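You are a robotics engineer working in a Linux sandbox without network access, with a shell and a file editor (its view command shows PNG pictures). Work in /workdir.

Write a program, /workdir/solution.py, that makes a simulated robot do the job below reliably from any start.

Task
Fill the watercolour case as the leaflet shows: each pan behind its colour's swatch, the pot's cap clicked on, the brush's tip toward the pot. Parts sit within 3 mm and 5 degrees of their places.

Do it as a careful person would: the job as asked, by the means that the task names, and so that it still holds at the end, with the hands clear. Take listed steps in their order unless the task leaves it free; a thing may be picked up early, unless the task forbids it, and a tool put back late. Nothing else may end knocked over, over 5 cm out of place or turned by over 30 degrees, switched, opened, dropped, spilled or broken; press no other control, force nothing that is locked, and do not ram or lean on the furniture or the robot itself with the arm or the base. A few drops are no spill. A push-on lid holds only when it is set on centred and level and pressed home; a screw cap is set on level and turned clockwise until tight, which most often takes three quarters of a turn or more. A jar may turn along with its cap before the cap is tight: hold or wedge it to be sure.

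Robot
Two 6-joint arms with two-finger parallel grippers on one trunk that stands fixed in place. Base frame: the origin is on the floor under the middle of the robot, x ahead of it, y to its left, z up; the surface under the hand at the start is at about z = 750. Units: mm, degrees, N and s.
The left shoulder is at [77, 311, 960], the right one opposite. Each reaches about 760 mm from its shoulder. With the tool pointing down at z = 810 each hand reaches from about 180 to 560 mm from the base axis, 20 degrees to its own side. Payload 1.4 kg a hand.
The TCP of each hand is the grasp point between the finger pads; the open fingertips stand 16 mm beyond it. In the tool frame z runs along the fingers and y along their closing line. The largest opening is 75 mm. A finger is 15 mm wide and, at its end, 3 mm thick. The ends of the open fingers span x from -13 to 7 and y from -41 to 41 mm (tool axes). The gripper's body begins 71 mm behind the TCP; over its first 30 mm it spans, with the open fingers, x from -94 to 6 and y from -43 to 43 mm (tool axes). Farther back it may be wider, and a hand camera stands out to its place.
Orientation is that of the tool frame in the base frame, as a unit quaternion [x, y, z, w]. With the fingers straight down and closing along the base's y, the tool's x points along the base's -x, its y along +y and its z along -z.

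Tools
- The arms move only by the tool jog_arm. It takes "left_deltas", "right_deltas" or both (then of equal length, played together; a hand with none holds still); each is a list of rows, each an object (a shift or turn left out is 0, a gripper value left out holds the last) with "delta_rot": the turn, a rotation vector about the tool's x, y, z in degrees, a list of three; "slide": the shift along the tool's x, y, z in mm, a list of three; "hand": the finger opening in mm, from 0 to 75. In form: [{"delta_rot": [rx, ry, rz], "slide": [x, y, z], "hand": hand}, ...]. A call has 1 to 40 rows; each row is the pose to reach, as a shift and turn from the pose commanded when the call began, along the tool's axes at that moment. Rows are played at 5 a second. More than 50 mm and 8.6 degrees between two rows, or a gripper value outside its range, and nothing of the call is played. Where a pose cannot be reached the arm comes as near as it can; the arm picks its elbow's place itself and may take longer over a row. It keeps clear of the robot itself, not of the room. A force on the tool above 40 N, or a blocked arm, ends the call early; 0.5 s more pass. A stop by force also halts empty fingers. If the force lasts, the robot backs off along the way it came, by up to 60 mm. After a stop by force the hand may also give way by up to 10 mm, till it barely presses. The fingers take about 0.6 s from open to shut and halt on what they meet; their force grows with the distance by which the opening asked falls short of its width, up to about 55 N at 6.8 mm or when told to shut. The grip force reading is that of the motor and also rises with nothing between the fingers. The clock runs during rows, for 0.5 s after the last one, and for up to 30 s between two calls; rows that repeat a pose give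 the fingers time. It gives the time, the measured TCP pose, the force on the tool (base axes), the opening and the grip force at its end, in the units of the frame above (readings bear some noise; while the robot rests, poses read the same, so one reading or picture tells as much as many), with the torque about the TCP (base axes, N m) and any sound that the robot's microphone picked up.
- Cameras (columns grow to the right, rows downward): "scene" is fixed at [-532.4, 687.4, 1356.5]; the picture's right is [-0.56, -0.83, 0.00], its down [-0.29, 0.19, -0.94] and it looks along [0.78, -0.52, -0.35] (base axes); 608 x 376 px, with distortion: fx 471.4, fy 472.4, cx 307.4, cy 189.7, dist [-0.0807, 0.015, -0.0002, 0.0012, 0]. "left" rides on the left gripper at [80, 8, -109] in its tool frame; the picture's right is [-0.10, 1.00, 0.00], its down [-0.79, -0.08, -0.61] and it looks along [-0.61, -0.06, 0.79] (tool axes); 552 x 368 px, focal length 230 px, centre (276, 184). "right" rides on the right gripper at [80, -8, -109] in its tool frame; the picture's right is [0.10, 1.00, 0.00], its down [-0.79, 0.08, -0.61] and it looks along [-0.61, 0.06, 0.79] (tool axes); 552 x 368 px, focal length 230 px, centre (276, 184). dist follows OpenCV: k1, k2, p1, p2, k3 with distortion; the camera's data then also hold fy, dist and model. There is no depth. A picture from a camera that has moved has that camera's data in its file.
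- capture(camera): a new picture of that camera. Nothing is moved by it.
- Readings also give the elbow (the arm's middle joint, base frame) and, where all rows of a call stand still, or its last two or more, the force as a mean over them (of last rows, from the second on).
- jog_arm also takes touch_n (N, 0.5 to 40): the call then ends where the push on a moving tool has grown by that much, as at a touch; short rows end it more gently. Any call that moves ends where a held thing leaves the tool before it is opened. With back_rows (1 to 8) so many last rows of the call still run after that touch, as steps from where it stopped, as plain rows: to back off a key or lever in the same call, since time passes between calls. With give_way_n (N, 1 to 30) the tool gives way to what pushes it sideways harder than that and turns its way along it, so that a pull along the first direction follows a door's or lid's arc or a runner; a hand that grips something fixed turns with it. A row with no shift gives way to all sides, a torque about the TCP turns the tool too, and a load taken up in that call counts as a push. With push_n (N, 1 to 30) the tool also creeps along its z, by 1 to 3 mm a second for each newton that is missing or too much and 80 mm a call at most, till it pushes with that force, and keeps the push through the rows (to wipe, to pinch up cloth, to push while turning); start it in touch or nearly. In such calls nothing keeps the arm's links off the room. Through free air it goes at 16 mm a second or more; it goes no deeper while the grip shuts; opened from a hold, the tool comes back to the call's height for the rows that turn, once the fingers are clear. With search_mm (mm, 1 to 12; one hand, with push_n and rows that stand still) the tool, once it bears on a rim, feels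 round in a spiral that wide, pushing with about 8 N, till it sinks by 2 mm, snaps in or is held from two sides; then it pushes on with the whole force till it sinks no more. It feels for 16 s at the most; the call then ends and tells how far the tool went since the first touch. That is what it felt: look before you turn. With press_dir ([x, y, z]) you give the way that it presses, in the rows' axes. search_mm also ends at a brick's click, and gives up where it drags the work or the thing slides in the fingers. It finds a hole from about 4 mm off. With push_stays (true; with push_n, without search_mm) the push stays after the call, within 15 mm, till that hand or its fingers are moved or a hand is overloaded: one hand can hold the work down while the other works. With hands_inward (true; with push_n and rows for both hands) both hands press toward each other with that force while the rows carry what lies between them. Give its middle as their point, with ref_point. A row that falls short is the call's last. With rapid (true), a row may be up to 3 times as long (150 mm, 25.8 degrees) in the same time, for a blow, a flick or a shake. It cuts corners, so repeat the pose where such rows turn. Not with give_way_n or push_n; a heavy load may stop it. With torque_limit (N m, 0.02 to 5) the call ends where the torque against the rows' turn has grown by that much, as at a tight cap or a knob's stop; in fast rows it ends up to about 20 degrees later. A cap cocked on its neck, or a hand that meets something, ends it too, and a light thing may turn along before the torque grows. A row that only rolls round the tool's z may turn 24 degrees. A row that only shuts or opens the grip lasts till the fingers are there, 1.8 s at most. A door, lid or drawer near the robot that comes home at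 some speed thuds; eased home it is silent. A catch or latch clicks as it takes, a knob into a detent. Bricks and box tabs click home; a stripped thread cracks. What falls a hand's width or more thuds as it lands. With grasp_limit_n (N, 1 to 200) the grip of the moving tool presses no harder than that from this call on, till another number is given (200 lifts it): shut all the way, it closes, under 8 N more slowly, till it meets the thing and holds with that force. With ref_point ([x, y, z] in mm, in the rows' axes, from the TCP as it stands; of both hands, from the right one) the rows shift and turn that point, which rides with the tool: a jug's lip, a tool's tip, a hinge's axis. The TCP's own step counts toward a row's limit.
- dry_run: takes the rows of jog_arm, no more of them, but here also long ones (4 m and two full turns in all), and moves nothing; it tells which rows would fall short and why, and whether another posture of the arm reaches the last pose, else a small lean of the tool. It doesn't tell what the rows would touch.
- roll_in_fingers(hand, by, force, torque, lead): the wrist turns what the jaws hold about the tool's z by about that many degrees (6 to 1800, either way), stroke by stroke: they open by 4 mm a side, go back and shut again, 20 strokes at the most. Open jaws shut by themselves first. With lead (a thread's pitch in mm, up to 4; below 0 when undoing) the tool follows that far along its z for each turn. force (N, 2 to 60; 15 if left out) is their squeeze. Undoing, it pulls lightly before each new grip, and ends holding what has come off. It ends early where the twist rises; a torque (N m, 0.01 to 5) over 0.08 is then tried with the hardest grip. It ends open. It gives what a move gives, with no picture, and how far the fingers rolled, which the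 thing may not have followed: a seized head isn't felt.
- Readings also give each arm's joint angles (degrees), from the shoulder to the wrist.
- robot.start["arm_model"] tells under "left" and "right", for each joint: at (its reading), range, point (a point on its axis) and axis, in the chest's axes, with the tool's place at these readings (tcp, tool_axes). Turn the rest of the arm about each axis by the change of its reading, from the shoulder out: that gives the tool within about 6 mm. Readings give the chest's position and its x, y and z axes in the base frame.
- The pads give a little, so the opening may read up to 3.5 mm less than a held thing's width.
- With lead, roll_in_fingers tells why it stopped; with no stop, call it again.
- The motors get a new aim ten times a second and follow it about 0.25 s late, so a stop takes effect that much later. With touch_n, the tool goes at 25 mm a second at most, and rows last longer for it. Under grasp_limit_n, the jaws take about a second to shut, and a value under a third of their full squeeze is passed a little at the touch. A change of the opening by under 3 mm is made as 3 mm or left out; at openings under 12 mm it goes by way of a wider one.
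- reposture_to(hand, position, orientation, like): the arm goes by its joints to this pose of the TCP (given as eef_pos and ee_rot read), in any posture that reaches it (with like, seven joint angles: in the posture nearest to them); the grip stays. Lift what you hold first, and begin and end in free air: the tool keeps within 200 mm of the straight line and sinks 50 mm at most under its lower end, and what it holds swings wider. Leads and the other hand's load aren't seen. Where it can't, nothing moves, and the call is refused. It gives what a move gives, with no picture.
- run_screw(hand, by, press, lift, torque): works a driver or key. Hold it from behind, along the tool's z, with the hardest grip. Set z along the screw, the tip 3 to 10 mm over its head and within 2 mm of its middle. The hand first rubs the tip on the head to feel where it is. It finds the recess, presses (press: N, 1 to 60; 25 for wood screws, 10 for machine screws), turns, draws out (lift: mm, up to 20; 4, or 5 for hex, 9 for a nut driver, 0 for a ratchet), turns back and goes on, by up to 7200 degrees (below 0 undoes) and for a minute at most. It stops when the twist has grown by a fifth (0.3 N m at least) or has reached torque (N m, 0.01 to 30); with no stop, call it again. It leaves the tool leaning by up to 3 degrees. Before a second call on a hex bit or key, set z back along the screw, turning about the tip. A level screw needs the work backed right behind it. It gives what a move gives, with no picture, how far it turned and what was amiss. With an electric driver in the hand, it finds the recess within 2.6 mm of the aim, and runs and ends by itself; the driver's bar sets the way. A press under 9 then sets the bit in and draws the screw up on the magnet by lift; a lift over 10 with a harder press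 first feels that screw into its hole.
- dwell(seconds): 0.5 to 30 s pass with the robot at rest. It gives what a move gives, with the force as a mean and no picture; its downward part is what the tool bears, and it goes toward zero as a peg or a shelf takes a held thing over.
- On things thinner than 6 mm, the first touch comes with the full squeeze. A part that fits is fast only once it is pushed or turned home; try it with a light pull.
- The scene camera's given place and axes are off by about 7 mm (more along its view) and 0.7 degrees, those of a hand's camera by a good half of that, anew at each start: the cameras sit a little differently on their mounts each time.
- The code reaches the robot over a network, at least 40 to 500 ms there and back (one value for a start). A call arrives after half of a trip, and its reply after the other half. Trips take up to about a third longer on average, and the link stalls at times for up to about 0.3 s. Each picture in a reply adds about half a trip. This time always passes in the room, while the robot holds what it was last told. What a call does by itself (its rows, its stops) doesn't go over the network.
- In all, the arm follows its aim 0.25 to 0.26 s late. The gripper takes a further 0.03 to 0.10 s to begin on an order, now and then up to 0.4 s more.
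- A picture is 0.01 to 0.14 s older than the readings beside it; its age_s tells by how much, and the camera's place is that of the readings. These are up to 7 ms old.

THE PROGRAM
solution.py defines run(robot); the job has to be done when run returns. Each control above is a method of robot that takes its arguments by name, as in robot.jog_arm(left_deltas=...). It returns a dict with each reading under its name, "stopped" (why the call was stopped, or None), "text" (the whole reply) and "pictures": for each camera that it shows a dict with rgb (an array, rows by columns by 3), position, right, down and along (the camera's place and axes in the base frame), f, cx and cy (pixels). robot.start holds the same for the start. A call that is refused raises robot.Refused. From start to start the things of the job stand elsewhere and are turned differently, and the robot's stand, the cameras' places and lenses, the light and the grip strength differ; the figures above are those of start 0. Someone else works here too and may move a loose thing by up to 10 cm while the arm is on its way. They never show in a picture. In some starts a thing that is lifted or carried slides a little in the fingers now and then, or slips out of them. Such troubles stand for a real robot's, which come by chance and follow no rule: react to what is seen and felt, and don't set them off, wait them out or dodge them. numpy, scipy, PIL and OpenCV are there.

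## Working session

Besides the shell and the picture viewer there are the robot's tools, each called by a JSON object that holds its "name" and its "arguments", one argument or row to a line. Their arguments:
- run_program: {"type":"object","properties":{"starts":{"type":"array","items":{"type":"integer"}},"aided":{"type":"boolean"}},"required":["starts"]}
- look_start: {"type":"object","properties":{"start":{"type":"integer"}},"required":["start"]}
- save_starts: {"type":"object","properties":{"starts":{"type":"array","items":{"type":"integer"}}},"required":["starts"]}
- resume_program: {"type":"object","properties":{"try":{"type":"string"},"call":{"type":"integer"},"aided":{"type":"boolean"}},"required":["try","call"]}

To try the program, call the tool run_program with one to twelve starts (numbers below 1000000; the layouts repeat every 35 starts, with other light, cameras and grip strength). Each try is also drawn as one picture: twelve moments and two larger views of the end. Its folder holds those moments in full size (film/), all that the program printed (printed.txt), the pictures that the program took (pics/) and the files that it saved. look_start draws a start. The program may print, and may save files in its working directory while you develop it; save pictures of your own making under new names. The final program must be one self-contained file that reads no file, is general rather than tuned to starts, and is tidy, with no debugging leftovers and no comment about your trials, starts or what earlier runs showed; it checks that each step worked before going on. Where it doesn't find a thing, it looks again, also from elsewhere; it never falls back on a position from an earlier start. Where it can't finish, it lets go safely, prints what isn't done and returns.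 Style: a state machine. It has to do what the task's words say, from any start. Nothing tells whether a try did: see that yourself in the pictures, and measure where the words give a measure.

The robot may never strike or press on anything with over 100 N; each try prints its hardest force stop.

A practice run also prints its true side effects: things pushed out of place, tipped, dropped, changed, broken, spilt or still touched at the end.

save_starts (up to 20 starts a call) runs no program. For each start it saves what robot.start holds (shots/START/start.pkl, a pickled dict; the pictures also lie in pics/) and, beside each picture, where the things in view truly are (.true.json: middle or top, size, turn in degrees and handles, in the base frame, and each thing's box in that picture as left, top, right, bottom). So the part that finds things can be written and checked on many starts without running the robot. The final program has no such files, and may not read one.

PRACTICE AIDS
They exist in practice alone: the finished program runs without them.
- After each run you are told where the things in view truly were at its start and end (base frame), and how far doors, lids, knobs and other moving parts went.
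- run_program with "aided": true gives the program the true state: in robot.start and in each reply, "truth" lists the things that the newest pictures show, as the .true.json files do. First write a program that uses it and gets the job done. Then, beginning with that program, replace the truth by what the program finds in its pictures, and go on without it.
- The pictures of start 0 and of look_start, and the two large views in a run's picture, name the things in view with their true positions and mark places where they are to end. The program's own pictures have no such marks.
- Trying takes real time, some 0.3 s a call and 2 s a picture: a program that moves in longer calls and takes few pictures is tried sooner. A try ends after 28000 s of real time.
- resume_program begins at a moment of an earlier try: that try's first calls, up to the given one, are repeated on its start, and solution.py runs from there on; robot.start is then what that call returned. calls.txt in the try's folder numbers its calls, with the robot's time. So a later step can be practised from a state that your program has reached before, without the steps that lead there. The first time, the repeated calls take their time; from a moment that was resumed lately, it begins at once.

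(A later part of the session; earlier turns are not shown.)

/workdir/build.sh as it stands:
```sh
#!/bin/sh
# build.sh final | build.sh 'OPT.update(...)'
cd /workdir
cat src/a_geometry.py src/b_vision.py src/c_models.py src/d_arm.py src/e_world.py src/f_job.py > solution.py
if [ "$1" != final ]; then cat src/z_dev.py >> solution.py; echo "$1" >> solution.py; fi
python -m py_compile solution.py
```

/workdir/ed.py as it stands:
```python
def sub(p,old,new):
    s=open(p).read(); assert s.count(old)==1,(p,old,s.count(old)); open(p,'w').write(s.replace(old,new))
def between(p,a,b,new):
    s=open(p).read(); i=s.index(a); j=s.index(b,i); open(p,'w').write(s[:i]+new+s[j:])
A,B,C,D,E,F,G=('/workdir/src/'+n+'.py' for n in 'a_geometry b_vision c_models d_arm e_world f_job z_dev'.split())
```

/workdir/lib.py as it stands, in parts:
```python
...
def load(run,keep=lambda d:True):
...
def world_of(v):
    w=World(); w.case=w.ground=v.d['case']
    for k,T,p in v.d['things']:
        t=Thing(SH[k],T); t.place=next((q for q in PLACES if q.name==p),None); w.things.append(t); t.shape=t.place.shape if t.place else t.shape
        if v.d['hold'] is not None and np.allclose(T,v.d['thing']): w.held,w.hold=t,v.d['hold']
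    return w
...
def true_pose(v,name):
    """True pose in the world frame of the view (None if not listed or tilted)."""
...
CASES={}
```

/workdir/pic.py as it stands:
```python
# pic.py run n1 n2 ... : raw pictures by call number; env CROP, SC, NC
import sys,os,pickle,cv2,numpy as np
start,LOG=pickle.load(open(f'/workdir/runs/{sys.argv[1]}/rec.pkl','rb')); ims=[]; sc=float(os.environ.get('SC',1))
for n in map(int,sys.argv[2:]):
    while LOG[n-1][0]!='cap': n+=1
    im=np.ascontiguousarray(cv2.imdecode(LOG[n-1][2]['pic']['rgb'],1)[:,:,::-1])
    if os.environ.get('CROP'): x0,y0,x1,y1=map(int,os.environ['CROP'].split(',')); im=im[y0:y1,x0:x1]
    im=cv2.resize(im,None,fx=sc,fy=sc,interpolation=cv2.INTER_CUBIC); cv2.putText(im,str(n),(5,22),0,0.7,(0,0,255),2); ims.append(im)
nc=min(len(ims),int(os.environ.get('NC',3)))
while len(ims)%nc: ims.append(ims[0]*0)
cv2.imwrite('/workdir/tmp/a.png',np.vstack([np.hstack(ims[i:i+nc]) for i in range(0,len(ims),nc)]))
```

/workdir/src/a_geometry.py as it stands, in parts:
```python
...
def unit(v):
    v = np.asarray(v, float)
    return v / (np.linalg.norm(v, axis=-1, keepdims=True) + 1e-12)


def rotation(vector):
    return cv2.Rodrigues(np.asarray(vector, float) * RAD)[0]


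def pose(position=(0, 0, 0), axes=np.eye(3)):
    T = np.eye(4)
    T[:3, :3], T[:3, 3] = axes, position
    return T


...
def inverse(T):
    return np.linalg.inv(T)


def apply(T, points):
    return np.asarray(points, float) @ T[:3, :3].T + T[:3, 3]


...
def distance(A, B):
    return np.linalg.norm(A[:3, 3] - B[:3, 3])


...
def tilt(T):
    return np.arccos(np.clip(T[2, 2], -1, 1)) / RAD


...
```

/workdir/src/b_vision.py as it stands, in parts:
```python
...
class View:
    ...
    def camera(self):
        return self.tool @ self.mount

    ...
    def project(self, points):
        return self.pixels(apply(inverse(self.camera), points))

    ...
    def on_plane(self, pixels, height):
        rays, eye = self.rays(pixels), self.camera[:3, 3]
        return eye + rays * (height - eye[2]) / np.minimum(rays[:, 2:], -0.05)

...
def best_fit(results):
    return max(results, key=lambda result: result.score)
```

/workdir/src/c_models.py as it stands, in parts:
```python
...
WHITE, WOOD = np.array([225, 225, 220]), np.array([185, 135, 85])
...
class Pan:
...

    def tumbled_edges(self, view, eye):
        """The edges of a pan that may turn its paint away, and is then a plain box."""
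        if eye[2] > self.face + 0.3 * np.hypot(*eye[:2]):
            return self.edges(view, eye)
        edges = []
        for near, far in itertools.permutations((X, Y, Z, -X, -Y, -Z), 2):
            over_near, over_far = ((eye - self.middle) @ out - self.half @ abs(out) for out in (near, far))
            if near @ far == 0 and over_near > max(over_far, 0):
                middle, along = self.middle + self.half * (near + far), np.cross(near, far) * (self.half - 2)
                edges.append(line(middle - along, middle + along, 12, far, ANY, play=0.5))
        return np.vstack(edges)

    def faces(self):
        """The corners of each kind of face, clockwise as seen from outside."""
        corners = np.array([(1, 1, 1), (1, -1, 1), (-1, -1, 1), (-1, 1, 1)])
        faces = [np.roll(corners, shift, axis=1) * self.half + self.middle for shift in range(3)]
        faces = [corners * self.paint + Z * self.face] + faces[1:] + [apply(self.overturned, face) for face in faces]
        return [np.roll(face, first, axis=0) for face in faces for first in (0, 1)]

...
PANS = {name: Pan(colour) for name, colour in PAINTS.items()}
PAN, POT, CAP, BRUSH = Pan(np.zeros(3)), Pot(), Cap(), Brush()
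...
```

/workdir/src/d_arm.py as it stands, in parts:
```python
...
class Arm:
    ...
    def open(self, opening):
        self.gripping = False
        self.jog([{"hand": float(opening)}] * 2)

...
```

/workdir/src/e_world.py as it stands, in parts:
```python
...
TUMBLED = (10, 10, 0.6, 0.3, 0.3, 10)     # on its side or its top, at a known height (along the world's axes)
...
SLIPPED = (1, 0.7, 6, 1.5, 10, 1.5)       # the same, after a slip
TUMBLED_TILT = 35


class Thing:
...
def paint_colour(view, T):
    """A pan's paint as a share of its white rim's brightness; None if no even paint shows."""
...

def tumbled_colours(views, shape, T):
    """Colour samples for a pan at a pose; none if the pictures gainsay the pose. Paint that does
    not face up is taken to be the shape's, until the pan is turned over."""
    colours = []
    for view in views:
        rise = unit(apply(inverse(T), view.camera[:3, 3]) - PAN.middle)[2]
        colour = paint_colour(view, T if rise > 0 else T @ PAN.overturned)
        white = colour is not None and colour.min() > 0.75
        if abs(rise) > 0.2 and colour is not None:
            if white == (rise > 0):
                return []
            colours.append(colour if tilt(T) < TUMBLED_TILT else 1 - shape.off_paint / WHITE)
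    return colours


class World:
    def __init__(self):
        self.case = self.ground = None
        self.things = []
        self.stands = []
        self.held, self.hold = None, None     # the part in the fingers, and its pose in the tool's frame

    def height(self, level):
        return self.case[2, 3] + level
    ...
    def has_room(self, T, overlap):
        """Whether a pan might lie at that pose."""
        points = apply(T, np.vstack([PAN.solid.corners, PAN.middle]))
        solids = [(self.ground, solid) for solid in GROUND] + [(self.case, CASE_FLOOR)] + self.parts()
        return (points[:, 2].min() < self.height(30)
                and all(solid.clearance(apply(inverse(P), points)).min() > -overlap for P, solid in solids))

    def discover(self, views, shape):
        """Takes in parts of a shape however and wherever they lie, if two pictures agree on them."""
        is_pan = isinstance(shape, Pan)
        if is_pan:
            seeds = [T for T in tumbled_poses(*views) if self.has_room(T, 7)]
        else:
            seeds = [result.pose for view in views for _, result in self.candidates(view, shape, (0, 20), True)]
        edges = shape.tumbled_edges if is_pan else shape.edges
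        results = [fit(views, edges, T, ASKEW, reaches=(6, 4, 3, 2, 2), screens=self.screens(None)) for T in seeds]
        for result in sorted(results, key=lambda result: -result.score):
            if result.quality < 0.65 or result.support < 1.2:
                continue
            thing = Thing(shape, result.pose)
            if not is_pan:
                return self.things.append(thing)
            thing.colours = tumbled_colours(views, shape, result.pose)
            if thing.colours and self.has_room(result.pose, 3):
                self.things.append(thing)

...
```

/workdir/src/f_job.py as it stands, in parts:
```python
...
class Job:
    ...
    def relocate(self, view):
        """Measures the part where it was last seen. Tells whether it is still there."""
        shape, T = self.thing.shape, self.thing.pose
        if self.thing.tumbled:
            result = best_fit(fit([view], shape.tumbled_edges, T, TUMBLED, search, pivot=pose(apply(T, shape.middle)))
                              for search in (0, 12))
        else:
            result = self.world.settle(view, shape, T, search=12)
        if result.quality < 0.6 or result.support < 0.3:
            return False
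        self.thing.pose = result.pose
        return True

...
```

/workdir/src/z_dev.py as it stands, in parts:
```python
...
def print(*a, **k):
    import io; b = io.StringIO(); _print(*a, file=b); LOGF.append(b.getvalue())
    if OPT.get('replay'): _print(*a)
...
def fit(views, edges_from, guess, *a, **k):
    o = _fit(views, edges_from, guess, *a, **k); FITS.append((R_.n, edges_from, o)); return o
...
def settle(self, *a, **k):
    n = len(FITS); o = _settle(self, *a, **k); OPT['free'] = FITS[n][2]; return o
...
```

{"name": "run_program", "arguments": {
  "starts": [85,86],
  "aided": true
}}

```text
start 85: the program ran to its end; ended at 1079 s after 590 calls; force stops 0; side effects: none; picture: runs/019_start85/film.png
truly, at the start (base frame, mm): yellow paint pan middle [520.0, -295.0, 769.0], turned -93.0 degrees; beige paint pan middle [428.0, 169.0, 769.0], turned -59.0 degrees; orange paint pan middle [440.0, -429.0, 769.0], turned -87.0 degrees; red paint pan middle [524.0, 247.0, 769.0], turned 153.0 degrees; pink paint pan middle [440.0, 95.0, 769.0], turned -100.0 degrees; purple paint pan middle [520.0, -362.0, 769.0], turned -82.0 degrees; blue paint pan middle [520.0, 162.0, 769.0], turned -94.0 degrees; teal paint pan middle [501.0, -436.0, 769.0], turned -169.0 degrees; green paint pan middle [431.0, -302.0, 769.0], turned 90.0 degrees; brown paint pan middle [520.0, 95.0, 769.0], turned -84.0 degrees; grey paint pan middle [425.0, -371.0, 769.0], turned 171.0 degrees; black paint pan middle [440.0, 229.0, 769.0], turned -99.0 degrees; water pot middle [610.0, -315.0, 782.0], turned -90.0 degrees; mop brush middle [620.0, 157.0, 778.0], turned 53.0 degrees; pot cap middle [610.0, -400.0, 767.0], turned -90.0 degrees; blue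 t-shirt middle [392.0, 691.0, 760.0], its own corners (two of the hem, then the upper outer ends) [[192.0, 842.0, 752.0], [215.0, 530.0, 752.0], [505.0, 479.0, 754.0], [489.0, 864.0, 751.0]], the middle of its top edge [500.0, 691.0, 752.0], 56% lying open
truly, at the end (base frame, mm): 
Not done: yellow pan, beige pan, orange pan, purple pan, teal pan, green pan, brown pan, grey pan, water pot, pot cap, brush
calls 590 pics 213 cpu 99 troubles 0

start 86: the program ran to its end; ended at 1160 s after 561 calls; force stops 0; side effects: none; picture: runs/019_start86/film.png
truly, at the start (base frame, mm): yellow paint pan middle [521.0, -235.0, 769.0], turned -2.0 degrees; beige paint pan middle [440.0, 212.0, 769.0], turned -89.0 degrees; orange paint pan middle [440.0, -379.0, 769.0], turned -87.0 degrees; red paint pan middle [520.0, 279.0, 769.0], turned -83.0 degrees; pink paint pan middle [440.0, 145.0, 769.0], turned -100.0 degrees; purple paint pan middle [520.0, -312.0, 769.0], turned -82.0 degrees; blue paint pan middle [520.0, 212.0, 769.0], turned -94.0 degrees; teal paint pan middle [520.0, -379.0, 769.0], turned -92.0 degrees; green paint pan middle [440.0, -245.0, 769.0], turned -88.0 degrees; brown paint pan middle [520.0, 145.0, 769.0], turned -84.0 degrees; grey paint pan middle [440.0, -312.0, 769.0], turned -98.0 degrees; black paint pan middle [449.0, 263.0, 769.0], turned 178.0 degrees; water pot middle [610.0, -265.0, 782.0], turned -90.0 degrees; mop brush middle [620.0, 207.0, 778.0], turned 54.0 degrees; pot cap middle [627.0, -364.0, 767.0], turned 173.0 degrees; blue t-shirt middle [392.0, 741.0, 760.0], its own corners (two of the hem, then the upper outer ends) [[192.0, 892.0, 752.0], [215.0, 580.0, 752.0], [505.0, 529.0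, 754.0], [489.0, 914.0, 751.0]], the middle of its top edge [500.0, 741.0, 752.0], 56% lying open
truly, at the end (base frame, mm): yellow paint pan middle [544.0, 63.0, 777.0], turned -90.0 degrees; beige paint pan middle [544.0, 30.0, 777.0], turned 90.0 degrees; orange paint pan middle [440.0, -379.0, 769.0], turned -87.0 degrees; red paint pan middle [544.0, -33.0, 777.0], turned 90.0 degrees; pink paint pan middle [544.0, -66.0, 777.0], turned -90.0 degrees; purple paint pan middle [520.0, -312.0, 769.0], turned -82.0 degrees; blue paint pan middle [474.0, 63.0, 777.0], turned 91.0 degrees; teal paint pan middle [520.0, -379.0, 769.0], turned -92.0 degrees; green paint pan middle [440.0, -245.0, 769.0], turned -88.0 degrees; brown paint pan middle [520.0, 145.0, 769.0], turned -84.0 degrees; grey paint pan middle [440.0, -312.0, 769.0], turned -98.0 degrees; black paint pan middle [474.0, -97.0, 777.0], turned 90.0 degrees; water pot middle [610.0, -265.0, 782.0], turned -90.0 degrees; mop brush middle [620.0, 207.0, 778.0], turned 14.0 degrees; pot cap middle [627.0, -364.0, 767.0], turned 173.0 degrees; watercolour case middle [520.0, -50.0, 775.0], turned -90.0 degrees
Not done: orange pan, purple pan, teal pan, green pan, brown pan, grey pan, water pot, pot cap, brush
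calls 561 pics 198 cpu 74 troubles 0
```

```bash
cd /workdir && grep -n "^ ! \|^== PLAN\|^[a-z_]*: \|FAILED\|^no way" runs/019_start85/log.txt | grep "yellow\|beige\|pick:\|no way\|#" | sed 's/; the commanded pose.*//; s/ pan//; s/cost [0-9.]* //; s/ cpu.*//; s/== PLAN//; s/ open [0-9]*//' | cut -c1-135 | head -30; echo; grep -n "^[a-z_]*: \|FAILED\|^no way\|None true\|! #" runs/019_start86/log.txt | cut -c1-150; SC=0.72 python pic.py 019_start85 57 59 61
```

```text
34: ! LAYING yellow [66.  0.  0.]
35: yellow right pitch 40 SPARE t0>66 w40
46: ! searched yellow [-135 27 -5 -75 -61 59] true ([377.0, -72.0, 763.0], 167.0, 90) err[-0.7 0.9 0.8] TILT90
47: yellow right pitch 64 SPARE t91>30 w40
52:   #70 A0.4 q0.91 s0.32 RELOC FAILED [-135.0 26.5 -4.7 56.6] t90 q0.61/0.57 fz-8.6 miss [-0.8 0.7 0.1] err[-0.7 0.9 0.8] TILT90
53:pick: the part has gone
58: ! searched yellow [-135 26 -4 -78 -60 58] true ([377.0, -72.0, 763.0], 167.0, 90) err[-0.5 0.4 1.3] TILT90
59: yellow right pitch 64 SPARE t93>30 w40
64:   #85 A1.4 q0.91 s0.33 RELOC FAILED [-134.5 26.1 -3.9 57.0] t93 q0.61/0.56 fz-9.7 miss [-0.9 -0.4 -0.9] err[-0.2 0.6 1.3] TILT90
65:pick: the part has gone
70: ! searched yellow [-135 26 -4 -78 -61 58] true ([377.0, -72.0, 763.0], 167.0, 90) err[-0.2 0.6 1.0] TILT90
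71: yellow right pitch 64 SPARE t93>30 w40
75:   #98 A0.1 q0.93 s0.33 RELOC FAILED [-134.7 26.5 -4.1 58.7] t93 q0.83/0.77 fz-9.6 miss [0.2 -0.3 0.4] err[-0.5 0.5 1.0] TILT90
76:pick: the part has gone
81: ! searched yellow [-133 27 -6 -78 -61 56] true ([377.0, -72.0, 763.0], 167.0, 90) err[0.9 1.5 -1.0] TILT90
82: yellow right pitch 64 SPARE t93>30 w40
86:   #111 A0.4 q0.91 s0.32 RELOC FAILED [-134.7 26.5 -5.9 57.7] t93 q0.87/0.72 fz-9.4 miss [0.2 0.0 -0.1] err[-0.4 0.5 -0.8] TILT90
87:pick: the part has gone
92: ! searched yellow [-132 25 -2 -88 -66 52] true ([377.0, -72.0, 763.0], 167.0, 90) err[2.4 -0.3 1.5] TILT90
93: yellow right pitch 56 SPARE t104>30 w40
95:   #119 A0.6 q0.92 s0.11 RELOC FAILED [-132.2 25.4 -1.9 51.6] t104 q0.76/0.67 fz-6.7 miss [-0.2 0.7 44.8] err[2.4 -0.3 1.5] TILT90
99: ! searched yellow [-134 27 -4 -78 -61 57] true ([377.0, -72.0, 763.0], 167.0, 90) err[0.2 0.8 0.6] TILT90
100: yellow right pitch 64 SPARE t94>30 w40
104:   #130 A0.3 q0.91 s0.33 RELOC FAILED [-134.5 26.7 -4.4 57.9] t93 q0.95/0.77 fz-9.1 miss [-1.2 -0.5 -0.2] err[-0.2 0.7 0.7] TILT90
105:pick: the part has gone
110: ! searched yellow [-135 27 -5 -75 -61 58] true ([377.0, -72.0, 763.0], 167.0, 90) err[-0.4 0.9 0.6] TILT90
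111: yellow right pitch 64 SPARE t91>30 w40
115:   #143 A0.3 q0.92 s0.32 RELOC FAILED [-135.2 26.9 -4.9 58.6] t91 q0.75/0.74 fz-8.9 miss [1.0 -0.7 0.0] err[-1.0 0.9 0.6] TILT90
116:pick: the part has gone
121: ! searched yellow [-132 25 -2 -89 -67 52] true ([377.0, -72.0, 763.0], 167.0, 90) err[2.4 -0.4 1.8] TILT90

102:   #169 none q0.96 s0.04 RELOC FAILED [-158.5 69.4 -6.1 55.6] t91 q0.87/0.71 fz-7.2 miss [1.6 0.7 46.8] err[0.9 0.2 -0.6] TILT90
```

View /workdir/tmp/a.png

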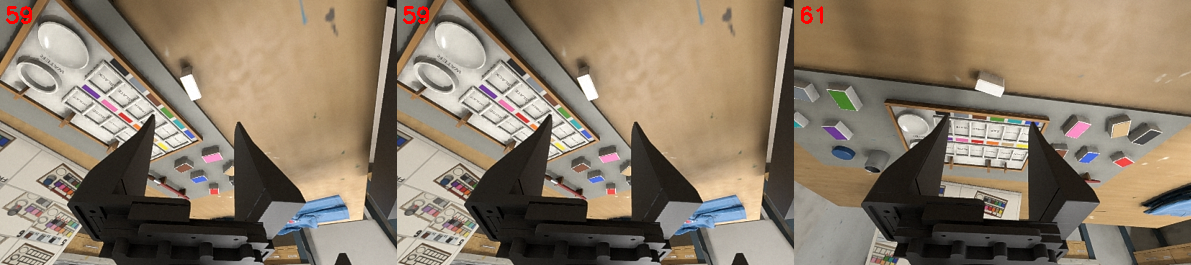

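```bash
cd /workdir && python - <<'EOF'
from ed import *
between(E,'def tumbled_colours','class World:','''def tumbled_colour(views, shape, T):
    """The paint of a pan at a pose; None if the pictures do not bear out which way it faces.
    Paint that does not face up is taken to be the shape's, until the pan is turned over."""
    rise, view = max(((unit(apply(inverse(T), view.camera[:3, 3]) - PAN.middle)[2], view) for view in views),
                     key=lambda option: abs(option[0]))
    colour, paint = paint_colour(view, T if rise > 0 else T @ PAN.overturned), 1 - shape.off_paint / WHITE
    if colour is None or abs(rise) < 0.2:
        return None
    white = colour.min() > 0.75
    if abs(90 - tilt(T)) < 90 - TUMBLED_TILT:
        lights = np.array([level * TABLE_GLOW ** share for level in np.linspace(0.5, 1.1, 7) for share in (0, 0.5, 1)])
        white = np.linalg.norm(lights - colour, axis=1).min() < np.linalg.norm(lights * paint - colour, axis=1).min()
    if white == (rise > 0):
        return None
    return colour if tilt(T) < TUMBLED_TILT else paint


''')
sub(E,'TUMBLED_TILT = 35\n','TUMBLED_TILT = 35\nTABLE_GLOW = np.array([1, 0.85, 0.65])    # the tint of the light on an upright face\n')
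sub(E,'''            thing.colours = tumbled_colours(views, shape, result.pose)
            if thing.colours and self.has_room(result.pose, 3):
''','''            thing.colours = [tumbled_colour(views, shape, result.pose)]
            if thing.colours[0] is not None and self.has_room(result.pose, 3):
''')
between(C,'    def tumbled_edges','        for near, far in','''    def tumbled_edges(self, view, eye):
        paint_shows = eye[2] > self.face + 0.5 * np.hypot(*eye[:2])
        return self.edges(view, eye) if paint_shows else self.box_edges(view, eye)

    def box_edges(self, view, eye):
        edges = []
''')
between(F,'        shape, T = self.thing.shape, self.thing.pose\n','        self.thing.pose = result.pose','''        T, tumbled = self.thing.pose, self.thing.tumbled
        if tumbled:
            result = best_fit(fit([view], PAN.box_edges, T, TUMBLED, search, pivot=pose(apply(T, PAN.middle)))
                              for search in (0, 12))
        else:
            result = self.world.settle(view, self.thing.shape, T, search=12)
        if result.quality < (0.45 if tumbled else 0.6) or result.support < 0.3:
            return False
''')
EOF
OMP_NUM_THREADS=1 timeout 550 python tmp/d2.py 2>&1 | grep tilt
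cat > tmp/d8.py <<'EOF'
exec(open('/workdir/lib.py').read())
import re
def centre(v,t):
    c=CASES[v.run]; C=pose((*c['centre'][:2],768.6),rotation(Z*(c['yaw']+90)))
    return apply(v.d['case']@inverse(C),t['centre'])
for run in sys.argv[1:]:
    V=load(run,lambda d:d['state']=='search' and d['anchored']); ns=sorted(V); done={}
    for a,b in zip(ns,ns[1:]):
        va,vb=V[a],V[b]; name=va.d['place']
        if b-a>3 or va.cam!=vb.cam or name!=vb.d['place'] or distance(va.camera,vb.camera)<30: continue
        t=[t for t in va.truth if t['name'].split()[0]==name.split()[0] and 'pan' in t['name']]
        if not t or t[0]['tilt']<60: continue
        key=(name,tuple(t[0]['centre'])); true_pose(va,'brush'); c=centre(va,t[0])
        if max(np.linalg.norm(v.on_plane(v.project(apply(v.tool,Z*125)[None]),c[2])[0]-c) for v in (va,vb))>70 or len(done.get(key,[]))>3: continue
        w=world_of(va); w.things=[x for x in w.things if np.linalg.norm(apply(x.pose,PAN.middle)-c)>15]; n=len(w.things); w.discover([va,vb],PANS[name.split()[0]])
        done.setdefault(key,[]).append(' '.join('%s%s'%(x.pose[:3,2].round(1),'' if np.linalg.norm(apply(x.pose,PAN.middle)-c)<4 else '?') for x in w.things[n:]) or '-')
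    for k,l in done.items(): print(run[4:],k[0],'|'.join(l))
EOF
(OMP_NUM_THREADS=1 timeout 550 python tmp/d8.py 017_start83 018_start84 018_start85 > tmp/o1.txt 2>&1 &  OMP_NUM_THREADS=1 timeout 550 python tmp/d8.py 019_start85 019_start86 > tmp/o2.txt 2>&1; wait); cat tmp/o1.txt tmp/o2.txt | cut -c1-130
./build.sh 'OPT.update(only=["yellow","beige","red","pink","grey","black"],yaw=-15,lay=dict(yellow=[(66,0,0)],beige=[(66,0,0)],red=[(66,0,0),(140,0,0)],pink=[(0,75,0)],grey=[(66,0,0)],black=[(66,0,0)]))'
```

```text
     tilt  21 yellow 0.05 yellow paint pan t20 err 1.5
     tilt 177 orange 0.00 orange paint pan t180 err 1.3
     tilt  22 yellow 0.74 yellow paint pan t20 err 0.7
     tilt  21 yellow 0.76 yellow paint pan t20 err 0.6
     tilt   1 orange 0.46 orange paint pan t0 err 0.9
     tilt  20 purple 0.72 purple paint pan t19 err 1.5
     tilt  20 purple 0.21 purple paint pan t19 err 0.3
     tilt  57 teal 0.03 teal paint pan t55 err 1.3
     tilt  55 teal 0.03 teal paint pan t55 err 0.9
     tilt  20 purple 0.51 purple paint pan t19 err 0.1
start83 yellow pan [-0.9 -0.4 -0. ]|-|[-0.9 -0.3 -0. ]|[-0.9 -0.4 -0. ]
start83 beige pan [0.9 0.4 0.1]
start84 yellow pan [-1.  -0.2 -0. ]|[-1.  -0.2 -0. ]|[-1.  -0.2 -0. ]
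start84 beige pan [-1.  -0.2 -0. ]|[-1.  -0.2 -0. ]
start84 red pan [ 0.  0. -1.]
start84 pink pan [-1.  -0.1 -0. ]
start84 black pan [-1.  -0.2 -0. ]
start85 yellow pan [1.  0.2 0. ]|[1.  0.2 0. ]|[1.  0.2 0. ]|[1.  0.2 0.1]
start85 beige pan [-1.  -0.2 -0. ]
start85 beige pan [ 0. -0. -1.]
start85 red pan [ 0.  0. -1.]
start85 pink pan [-1.  -0.2 -0. ]
start85 blue pan [ 0.1 -0.  -1. ]
start85 black pan [-1.  -0.2 -0. ]|[-1.  -0.2 -0. ]|[-1.  -0.2 -0. ]|[-1.  -0.2 -0. ]
start85 yellow pan [ 1.  -0.3  0. ]|[ 1.  -0.3  0. ]|[ 1.  -0.3  0.1]|[ 0.9 -0.3  0.1]
start85 beige pan [ 1.  -0.2  0.1]|[ 1.  -0.3  0.1]|[ 1.  -0.3  0.1]|[ 1.  -0.2  0.1]
start85 beige pan [ 0. -0. -1.]
start86 yellow pan [ 1.  -0.3  0. ]
start86 yellow pan [ 0.  0. -1.]
start86 beige pan -|[-1.   0.3  0. ]|[-1.   0.3  0. ]|[-1.   0.3  0. ]
start86 red pan [ 0. -0. -1.]
start86 pink pan [ 0.9 -0.4  0. ]
```

{"name": "run_program", "arguments": {
  "starts": [85],
  "aided": true
}}

```text
start 85: the program ran to its end; ended at 779 s after 468 calls; force stops 0; side effects: none; picture: runs/020_start85/film.png
truly, at the start (base frame, mm): yellow paint pan middle [520.0, -295.0, 769.0], turned -93.0 degrees; beige paint pan middle [428.0, 169.0, 769.0], turned -59.0 degrees; orange paint pan middle [440.0, -429.0, 769.0], turned -87.0 degrees; red paint pan middle [524.0, 247.0, 769.0], turned 153.0 degrees; pink paint pan middle [440.0, 95.0, 769.0], turned -100.0 degrees; purple paint pan middle [520.0, -362.0, 769.0], turned -82.0 degrees; blue paint pan middle [520.0, 162.0, 769.0], turned -94.0 degrees; teal paint pan middle [501.0, -436.0, 769.0], turned -169.0 degrees; green paint pan middle [431.0, -302.0, 769.0], turned 90.0 degrees; brown paint pan middle [520.0, 95.0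, 769.0], turned -84.0 degrees; grey paint pan middle [425.0, -371.0, 769.0], turned 171.0 degrees; black paint pan middle [440.0, 229.0, 769.0], turned -99.0 degrees; water pot middle [610.0, -315.0, 782.0], turned -90.0 degrees; mop brush middle [620.0, 157.0, 778.0], turned 53.0 degrees; pot cap middle [610.0, -400.0, 767.0], turned -90.0 degrees; blue t-shirt middle [392.0, 691.0, 760.0], its own corners (two of the hem, then the upper outer ends) [[192.0, 842.0, 752.0], [215.0, 530.0, 752.0], [505.0, 479.0, 754.0], [489.0, 864.0, 751.0]], the middle of its top edge [500.0, 691.0, 752.0], 56% lying open
truly, at the end (base frame, mm): yellow paint pan middle [544.0, 13.0, 777.0], turned -90.0 degrees; beige paint pan middle [544.0, -20.0, 777.0], turned -90.0 degrees; orange paint pan middle [440.0, -429.0, 769.0], turned -87.0 degrees; red paint pan middle [544.0, -83.0, 777.0], turned 90.0 degrees; pink paint pan middle [544.0, -115.0, 777.0], turned -90.0 degrees; purple paint pan middle [520.0, -362.0, 769.0], turned -82.0 degrees; blue paint pan middle [520.0, 162.0, 769.0], turned -94.0 degrees; teal paint pan middle [501.0, -436.0, 769.0], turned -169.0 degrees; green paint pan middle [431.0, -302.0, 769.0], turned 90.0 degrees; brown paint pan middle [520.0, 95.0, 769.0], turned -84.0 degrees; grey paint pan middle [474.0, -115.0, 777.0], turned 90.0 degrees; black paint pan middle [474.0, -147.0, 777.0], turned 90.0 degrees; water pot middle [610.0, -315.0, 782.0], turned -90.0 degrees; mop brush middle [620.0, 157.0, 778.0], turned 10.0 degrees; pot cap middle [610.0, -400.0, 767.0], turned -90.0 degrees; blue t-shirt middle [392.0, 691.0, 760.0], its own corners (two of the hem, then the upper outer ends) [[192.0, 842.0, 752.0], [215.0, 530.0, 752.0],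 [505.0, 479.0, 754.0], [489.0, 864.0, 751.0]], the middle of its top edge [500.0, 691.0, 752.0], 56% lying open
Not done: orange pan, purple pan, blue pan, teal pan, green pan, brown pan, water pot, pot cap, brush
calls 468 pics 171 cpu 61 troubles 0
```

```bash
cd /workdir && cat build.sh && wc -l src/* && cat src/f_job.py
```

```text
#!/bin/sh
# build.sh final | build.sh 'OPT.update(...)'
cd /workdir
cat src/a_geometry.py src/b_vision.py src/c_models.py src/d_arm.py src/e_world.py src/f_job.py > solution.py
if [ "$1" != final ]; then cat src/z_dev.py >> solution.py; echo "$1" >> solution.py; fi
python -m py_compile solution.py
  128 src/a_geometry.py
  190 src/b_vision.py
  423 src/c_models.py
  191 src/d_arm.py
  294 src/e_world.py
  503 src/f_job.py
  123 src/z_dev.py
 1852 total


# ---------------------------------------------------------------- the job

class State(enum.Enum):
    SURVEY = enum.auto()      # calibrate the arms, find the case and the parts
    CHOOSE = enum.auto()      # take up the leaflet's next step
    SEARCH = enum.auto()      # look for a part whose place is not known
    PLAN = enum.auto()        # choose arm, grip and destination
    PICK = enum.auto()
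    SET_ASIDE = enum.auto()   # lay the part on the table, for another grip or the other arm
    PUT = enum.auto()         # steer the part into its place
    CHECK = enum.auto()       # see that it sits there
    PRESS = enum.auto()       # click the cap on
    REVIEW = enum.auto()      # see that all parts still sit in their places
    RECOVER = enum.auto()
    FINISH = enum.auto()
    DONE = enum.auto()


Plan = namedtuple("Plan", "cost arm grip opening pick_stance put_stance spare")

HOVER = 27                    # height of a carried part above the case's floor
BACK_OFF = pose(-Z * 45)
MOST_LEAN, MOST_HEEL_DOWN = 49, 31
ROOMY, TIGHT = 0.5, -1.5      # least room between the hand and other things
MOST_TRIES, MOST_TROUBLES, MOST_REVIEWS = 16, 12, 3


def within(miss, limits):
    return (np.abs(miss) < limits).all()


class Job:
    def __init__(self, robot):
        self.arms = [Arm(robot, "left"), Arm(robot, "right")]
        self.world = World()
        self.place = self.thing = self.way = self.first_hold = self.slipped_hold = None
        self.last_seen, self.blocked, self.clicked = {}, [], False
        self.tries, self.troubles, self.reviews = Counter(), 0, 0

    def run(self):
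        state = State.SURVEY
        while state is not State.DONE:
            state = self.step(state)
        missing = [place.name for place in PLACES if not self.world.seated(place)]
        print("Not done: " + ", ".join(missing) if missing else "The case is filled.")

    def step(self, state):
        try:
            return getattr(self, state.name.lower())()
        except (Trouble, ValueError, cv2.error) as trouble:
            print(f"{state.name.lower()}: {trouble}")
            self.troubles += 1
            if state is State.FINISH:
                return State.DONE
            return State.RECOVER if self.troubles < MOST_TROUBLES else State.FINISH

    # ---- looking and moving

    def look(self):
        view = self.arm.capture()
        view.anchored = self.world.anchor(self.arm, view)
        return view

    def travel(self, T, opening=None):
        held = self.world.held
        self.arm.travel(T, self.world.headroom, 25 if held else 45, None if held else opening)

    def park(self):
        arm = self.arm
        if not arm.parked:
            self.travel(pose(arm.points[0] * (X + Y) + (230, arm.side * 90, 950)) @ leaning(0))
            arm.parked = True

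    def use(self, arm):
        if arm is not self.arm:
            self.park()
            self.arm = arm

    def nearest_arm(self, point):
        return min(self.arms, key=lambda arm: np.linalg.norm(arm.points[1] - point))

    def aim(self, point, away, bearing):
        """Points the hand at a spot, from that far and about that way. Tells whether it could."""
        for swing, pitch in sorted(itertools.product((0, -20, 20, -40, 40), (10, 18, 26, 34, 42)),
                                   key=lambda option: abs(option[0]) + option[1]):
            T = pose(point) @ turn(Z * (bearing + swing)) @ leaning(pitch) @ pose(-Z * away)
            if self.arm.solve(T)[1] > 3:
                self.travel(T, 75)
                return True
        return False

    def find_case(self):
        """Looks about until the case shows, and gives that view."""
        arm = self.arm
        spots = [(x, arm.side * y, 760) for x, y in ((500, 20), (480, 180), (400, 0), (580, 120), (460, -120))]
        for spot in ([] if self.world.case is None else [self.world.case[:3, 3]]) + spots:
            if self.aim(spot, 160, -arm.side * 15):
                if not arm.measured:
                    arm.measure_mount()
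                view = self.look() if arm.measured else None
                if view and view.anchored:
                    return view
        return None

    # ---- finding things

    def survey(self):
        for arm in self.arms:
            self.use(arm)
            view = self.find_case()
            if not view:
                print("the case is not to be seen")
                return State.FINISH
            arm.cast = arm.cast * colour_cast(view, self.world.case)
            for x, y, away, bearing in ((-30, 60, 110, -45), (-20, 90, 100, 10), (-45, 240, 150, -35),
                                        (-40, 270, 130, 35), (70, 250, 120, 0)):
                if self.aim(apply(self.world.case, (x, arm.side * y, 0)), away, arm.side * bearing):
                    view = self.look()
                    if view.anchored or arm.practised:
                        self.world.notice(view)
        return State.CHOOSE

    def choose(self):
        world, self.troubles = self.world, 0
        for place in PLACES:
            ready = place is not CAP_PLACE or world.seated(POT_PLACE) and not self.clicked
            if ready and not world.seated(place) and self.tries[place.name] < MOST_TRIES:
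                self.place, self.thing = place, world.thing_for(place)
                self.tries[place.name] += 1
                if not self.thing:
                    return State.SEARCH
                self.thing.shape = place.shape
                return State.PLAN
        return State.REVIEW

    def lose(self, T):
        """Forgets the part, which is to be sought around a pose."""
        self.last_seen[self.place.name] = T[:3, 3] * (X + Y) + Z * self.world.height(0)
        self.world.things.remove(self.thing)

    def search(self):
        world, name = self.world, self.place.name
        spots = [apply(world.case, (x, y, 0)) for y in (300, 150, 0, -150, -300) for x in (-110, 60)]
        if name in self.last_seen:
            last = self.last_seen[name]
            spots = [last, last] + sorted(spots, key=lambda spot: np.linalg.norm(spot - last))
        for count, spot in enumerate(spots, self.tries[name]):
            self.use(self.nearest_arm(spot))
            views = []
            for bearing in (-25, 25):
                if self.aim(spot, 125, self.arm.side * (bearing - 12 * (count % 3))):
                    views.append(self.look())
                    world.notice(views[-1])
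                    if world.thing_for(self.place):
                        return State.CHOOSE
            if len(views) == 2 and distance(views[0].camera, views[1].camera) > 30:
                world.discover(views, self.place.shape)
                if world.thing_for(self.place):
                    return State.CHOOSE
        self.tries[name] += 3
        return State.CHOOSE

    # ---- planning

    def destination(self):
        """The part's pose in its place."""
        world = self.world
        if self.place is CAP_PLACE:
            return raised(levelled(world.seated(POT_PLACE).pose, world.height(0)), self.place.seat[2, 3])
        return world.case @ self.place.seat

    def stance(self, arm, T, grip, opening, least_room=TIGHT):
        """The cost and the turn of the part at pose T with which an arm best has that grip on it."""
        options, rise = [], max(15, self.world.height(HOVER) - T[2, 3])
        for stance in self.thing.shape.symmetries:
            tool = T @ stance @ grip.pose
            lean, heel_down = 180 - tilt(tool), np.arcsin(tool[2, 0]) / RAD
            if lean > MOST_LEAN or heel_down > MOST_HEEL_DOWN or any(
                    within(gap(tool, failed), (8, 8, 8, 16, 16, 16)) for failed in self.blocked):
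                continue
            spare = arm.solve(tool)[1]
            if spare > 2:
                spare = min(spare, arm.solve(raised(tool, rise))[1], arm.solve(tool @ BACK_OFF)[1])
            if spare > 2:
                room = self.world.clearance(tool, opening, self.thing)
                if room > least_room:
                    options.append((max(0, 9 - spare) / 4 + max(0, 3 - room) / 2 + lean / 60, stance))
        return min(options, key=lambda option: option[0], default=None)

    def best_plan(self, grips, source, spare, least_room):
        """The best way to take the part from a pose to its place, or to a spare spot."""
        plans = []
        for arm, grip in itertools.product(self.arms, grips):
            put = self.stance(arm, self.destination() if spare is None else spare, grip, grip.width)
            for play in (14, 8, 3) if put else ():
                pick = self.stance(arm, source, grip, grip.width + play, least_room)
                if pick:
                    cost = grip.cost + pick[0] + put[0] + (14 - play) / 8
                    plans.append(Plan(cost, arm, grip, grip.width + play, pick[1], put[1], spare))
        return min(plans, key=lambda plan: plan.cost, default=None)

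    def plans(self, least_room):
        """Ways to go on with the part, the best first: straight to its place, by a spare spot, or by turning it."""
        thing, spares = self.thing, self.world.spare_poses(self.thing, self.place)
        if not thing.tumbled:
            fitting = [grip for grip in thing.shape.grips() if grip.width == thing.shape.width]
            yield self.best_plan(fitting, thing.pose, None, least_room)
            for spare in spares[:4]:
                if self.best_plan(fitting, spare, None, least_room):
                    yield self.best_plan(thing.shape.grips(), thing.pose, spare, least_room)
        if thing.is_like(PAN) and tilt(thing.pose) > 8:
            grips = [grip for grip in PAN.turning_grips()
                     if any(self.stance(arm, thing.pose, grip, grip.width + 3, least_room) for arm in self.arms)]
            for T in PAN.turning_poses():
                for spare in spares[:2] + spares[-1:] if tilt(T) < tilt(thing.pose) + 10 else ():
                    yield self.best_plan(grips, thing.pose, raised(spare @ T, -underside(PAN, T)), least_room)

    def plan(self):
        self.way = next((plan for room in (ROOMY, TIGHT) for plan in self.plans(room) if plan), None)
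        if self.way:
            return State.PICK
        print(f"no way to take the {self.place.name}")
        self.blocked.clear()
        self.lose(self.thing.pose)
        self.tries[self.place.name] += 2
        return State.CHOOSE

    # ---- picking

    def grasp_pose(self):
        return self.thing.pose @ self.way.pick_stance @ self.way.grip.pose

    def relocate(self, view):
        """Measures the part where it was last seen. Tells whether it is still there."""
        T, tumbled = self.thing.pose, self.thing.tumbled
        if tumbled:
            result = best_fit(fit([view], PAN.box_edges, T, TUMBLED, search, pivot=pose(apply(T, PAN.middle)))
                              for search in (0, 12))
        else:
            result = self.world.settle(view, self.thing.shape, T, search=12)
        if result.quality < (0.45 if tumbled else 0.6) or result.support < 0.3:
            return False
        self.thing.pose = result.pose
        return True

    def pick(self):
        thing, plan, world = self.thing, self.way, self.world
        self.use(plan.arm)
        arm = self.arm
        self.travel(self.grasp_pose() @ BACK_OFF, max(plan.opening, 50))
        view = self.look()
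        world.notice(view)
        if not self.relocate(view):
            self.lose(thing.pose)
            return State.CHOOSE
        if (world.thing_for(self.place) is not thing or arm.solve(self.grasp_pose())[1] < 0
                or world.clearance(self.grasp_pose(), plan.opening, thing) < -3):
            return State.CHOOSE
        arm.move(self.grasp_pose() @ pose(-Z * 16), 20, plan.opening)
        failure = self.grasp()
        if failure:
            self.lose(thing.pose)
            raise Trouble(failure)
        world.held, world.hold = thing, inverse(arm.tool) @ thing.pose @ plan.pick_stance
        world.hold[1, 3] = 0
        self.first_hold, self.slipped_hold, arm.heard_snap = world.hold, world.hold, False
        self.blocked.clear()
        if not thing.tumbled:
            self.measure_hold(self.look())
        arm.lift(max(15, world.height(HOVER) - underside(thing.shape, thing.pose)))
        return State.PUT if plan.spare is None else State.SET_ASIDE

    def grasp(self):
        """Brings the fingers round the part by sight and shuts them. Tells what went wrong, if anything."""
        arm = self.arm
        for gain in (1, 0.7, 0.7, 0):
            if not self.relocate(self.look()):
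                return "the part has gone"
            miss = untwist(inverse(arm.tool) @ self.grasp_pose())
            if not gain or within(miss, (2, 1.5, 1.5, 2, 3, 2)):
                break
            arm.move(arm.tool @ twist(gain * miss))
        if miss[2] > 2.8:
            self.blocked.append(self.grasp_pose())
            return "something is in the fingers' way"
        arm.shut(self.thing.shape.squeeze)
        return None if self.grips() else "the fingers did not close on the part"

    def grips(self):
        return abs(self.arm.opening - self.way.grip.width + 1) < 4

    def measure_hold(self, view):
        """Measures how the part sits in the fingers, in which it may slide and swing."""
        def attempt(hold, swing, slack, search):
            guess = pinch @ turn(Y * swing) @ inverse(pinch) @ view.tool @ hold
            return locate([view], shape, guess, slack, search=search, reaches=(6, 4, 3, 2, 2)[not search:],
                          pivot=pinch, screens=screens)

        shape, (up_x, _, up_z) = self.thing.shape, view.tool[2, :3]
        pinch = view.tool @ pose(FINGERTIP - 4 * Z, rotation(Y * np.arctan2(up_x, up_z) / RAD))
        screens = View.hand if shape is BRUSH else lambda view: []
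        best, latest = (attempt(hold, 0, IN_HAND, 0) for hold in (self.first_hold, self.slipped_hold))
        rough = best_fit(attempt(self.slipped_hold, swing, SLIPPED, 16) for swing in (0, 7, -7, 16, -16))
        slipped = best_fit([rough] + [attempt(inverse(view.tool) @ rough.pose, swing, SLIPPED, 0) for swing in (4, -4)])
        if latest.score > best.score + 0.04:
            best = latest
        if slipped.score > best.score + 0.07:
            best, self.slipped_hold = slipped, inverse(view.tool) @ slipped.pose
        if best.quality < 0.5:
            raise Trouble("the part does not show between the fingers")
        self.world.hold = inverse(view.tool) @ best.pose

    # ---- putting

    def let_go(self):
        arm, world = self.arm, self.world
        self.thing.pose = arm.tool @ world.hold @ inverse(self.way.put_stance)
        world.held = None
        arm.open(arm.opening + (3.2 if self.thing.is_like(PAN) else 7))
        arm.lift(18, 6)
        arm.move(arm.tool @ pose(-Z * 20), 20, max(50, self.way.grip.width + 20))

    def set_aside(self):
        arm, world, thing, plan = self.arm, self.world, self.thing, self.way
        spots = [] if plan.spare is None else [plan.spare]
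        for spot in spots + world.spare_poses(thing, self.place) + [thing.pose]:
            put = self.stance(arm, spot, plan.grip, plan.grip.width)
            if put:
                break
        self.way = plan._replace(put_stance=put[1] if put else plan.pick_stance)
        tool = spot @ self.way.put_stance @ plan.grip.pose
        sag = underside(thing.shape, spot) - underside(thing.shape, alike(thing.shape, tool @ world.hold, spot))
        tool, turned = raised(tool, sag - 0.5), thing.tumbled or thing.is_like(PAN) and tilt(spot) > 8
        self.travel(raised(tool, 25))
        self.look()
        arm.move(tool, 6)
        self.let_go()
        if turned:
            thing.pose = PAN.at_rest(spot)
        if not thing.tumbled and (turned or not self.relocate(self.look())):
            self.lose(thing.pose)
        return State.CHOOSE

    def miss(self, goal):
        """How the held part is seen to be off a pose."""
        view = self.look()
        if not view.anchored:
            raise Trouble("the case is not where it was")
        self.measure_hold(view)
        return gap(goal, self.arm.tool @ self.world.hold)

    def steer(self, goal):
        """Brings the held part to a pose in free air, by sight."""
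        target, tolerance = goal, np.array([0.7, 0.7, 2.4, 2, 2, 1.2])
        for _ in range(5):
            self.arm.move(target @ inverse(self.world.hold), 8)
            miss = self.miss(goal)
            if within(miss, tolerance):
                return
            target = nudged(goal, miss * np.where(np.abs(miss) < tolerance / 2, 1, 0.3))

    def lower(self, aim, goal):
        """Lowers the held part for as long as it sinks. Gives how it is then off its place, None if it is in."""
        shape, height = self.thing.shape, np.inf
        for _ in range(3):
            self.arm.move(raised(aim, 0.8) @ inverse(self.world.hold), 5)
            miss = self.miss(goal)
            if within(miss, (2.5, 2.5, 0.65 * shape.rim, 4, 4, 3)) or shape is CAP and self.arm.heard_snap:
                return None
            if miss[2] > height - 1 or np.hypot(*miss[3:5]) > 3:
                break
            height = miss[2]
        return miss

    def put(self):
        world, shape = self.world, self.thing.shape
        goal, case = self.destination() @ self.way.put_stance, world.case
        above = raised(goal, max(shape.rim + 10, world.height(HOVER) - goal[2, 3]))
        self.travel(above @ inverse(world.hold))
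        self.miss(above)
        if world.case is not case:
            return State.RECOVER
        aim = goal
        for _ in range(3):
            if not self.holds_as_planned():
                raise Trouble("the part has slipped in the fingers")
            self.steer(raised(aim, shape.rim + 3))
            miss = self.lower(aim, goal)
            if miss is None:
                self.let_go()
                return State.PRESS if shape is CAP else State.CHECK
            # The side that has caught stands higher. A cap has to go toward it, other parts away from it.
            high_side = np.cross(Z, miss[3:]) / max(np.hypot(*miss[3:5]), 4)
            aim = pose(high_side * (0.5 if shape is CAP else -1)) @ aim
        raise Trouble("the part does not go in")

    def holds_as_planned(self):
        return within(untwist(self.way.grip.pose @ self.world.hold), (12, 5, 7, 8, 15, 8))

    def sits(self, thing, place, views):
        """Measures a part as if it sat in its place, and as if it lay askew. Tells whether it sits there."""
        def attempt(guess, slack):
            return locate(views, thing.shape, guess, slack, search=8, screens=self.world.screens(thing))

        seat = alike(thing.shape, self.world.case @ place.seat, thing.pose)
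        guesses = [thing.pose] + [raised(seat, 2.5) @ turn(7 * axis) for axis in (X, -X, Y, -Y)]
        best = likelier(thing.shape, attempt(seat, SEATED), best_fit(attempt(T, ASKEW) for T in guesses), 0.06)
        if best.quality < 0.6 or best.support < 0.25:
            return False
        thing.pose = best.pose
        return np.linalg.norm(departure(thing.shape, best.pose, seat), axis=1).max() < 2.6

    def confirm(self, thing, place, views):
        """Tells whether a part sits in its place, looking from more sides if it does not seem to."""
        views = [view for view in views if view.anchored]
        if views and self.sits(thing, place, views):
            return True
        spot, views = apply(self.world.case, place.seat[:3, 3]), []
        self.use(self.nearest_arm(spot))
        for bearing in (-30, 15):
            if self.aim(spot, 80, self.arm.side * bearing):
                views = [view for view in views + [self.look()] if view.anchored]
                if views and self.sits(thing, place, views):
                    return True
        return False

    def check(self):
        if self.confirm(self.thing, self.place, [] if self.place is BRUSH_PLACE else [self.look()]):
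            self.thing.place = self.place
        return State.CHOOSE

    def press(self):
        arm, cap = self.arm, self.thing
        if not self.relocate(self.look()) and not arm.heard_snap:
            return State.CHOOSE
        miss = gap(self.destination(), alike(CAP, cap.pose, self.destination()))
        if not arm.heard_snap and within(miss, (3, 3, 4.5, 6, 6, 180)):
            top = pose(apply(self.destination(), Z * (CAP.height + 2)))
            tools = (top @ turn(Z * yaw) @ leaning(pitch) @ pose((-FINGER_FRONT, 0, -FINGERTIP[2]))
                     for pitch in range(6, 40, 2) for yaw in (0, 15, -15, 30, -30, 45, -45))
            tool = next((T for T in tools if min(arm.solve(T)[1], arm.solve(raised(T, 20))[1]) > 3), None)
            if tool is None:
                raise Trouble("the cap is out of reach")
            self.travel(raised(tool, 20), 0)
            self.look()
            arm.move(raised(tool, 3))
            for force in (8, 14, 20, 25, 30, 38):
                arm.push_down(force)
                if arm.heard_snap or np.hypot(*gap(tool, arm.tool)[:2]) > 7:
                    break
            arm.lift(30)
            arm.move(arm.tool @ pose(-Z * 20), 20, 60)
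        self.clicked = arm.heard_snap
        return State.CHECK if self.clicked else State.CHOOSE

    # ---- ending

    def review(self):
        world, views = self.world, []
        for arm in sorted(self.arms, key=lambda arm: arm is not self.arm):
            self.use(arm)
            if self.aim(apply(world.case, (15, arm.side * 50, 0)), 120, -arm.side * 10):
                views.append(self.look())
        hidden = POT_PLACE if world.seated(CAP_PLACE) else None
        amiss = [thing for thing in world.things
                 if thing.place and thing.place is not hidden and not self.confirm(thing, thing.place, views)]
        for thing in amiss:
            thing.place = None
        self.reviews += 1
        return State.CHOOSE if amiss and self.reviews < MOST_REVIEWS else State.FINISH

    def recover(self):
        arm, world = self.arm, self.world
        if world.held and not self.grips():
            self.lose(arm.tool @ world.hold)
            world.held = None
        if not world.held and arm.gripping:
            arm.open(min(75, arm.opening + 4))
        arm.lift(30)
        if not all(arm.measured for arm in self.arms):
            return State.SURVEY
        if not world.held:
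            return State.CHOOSE
        self.tries[self.place.name] += 1
        if self.way.spare is None and self.holds_as_planned() and self.tries[self.place.name] % 3 and self.find_case():
            put = self.stance(arm, self.destination(), self.way.grip, self.way.grip.width)
            if put:
                self.way = self.way._replace(put_stance=put[1])
                return State.PUT
        return State.SET_ASIDE

    def finish(self):
        if self.world.held:
            self.set_aside()
        self.park()
        return State.DONE


def run(robot):
    Job(robot).run()
```

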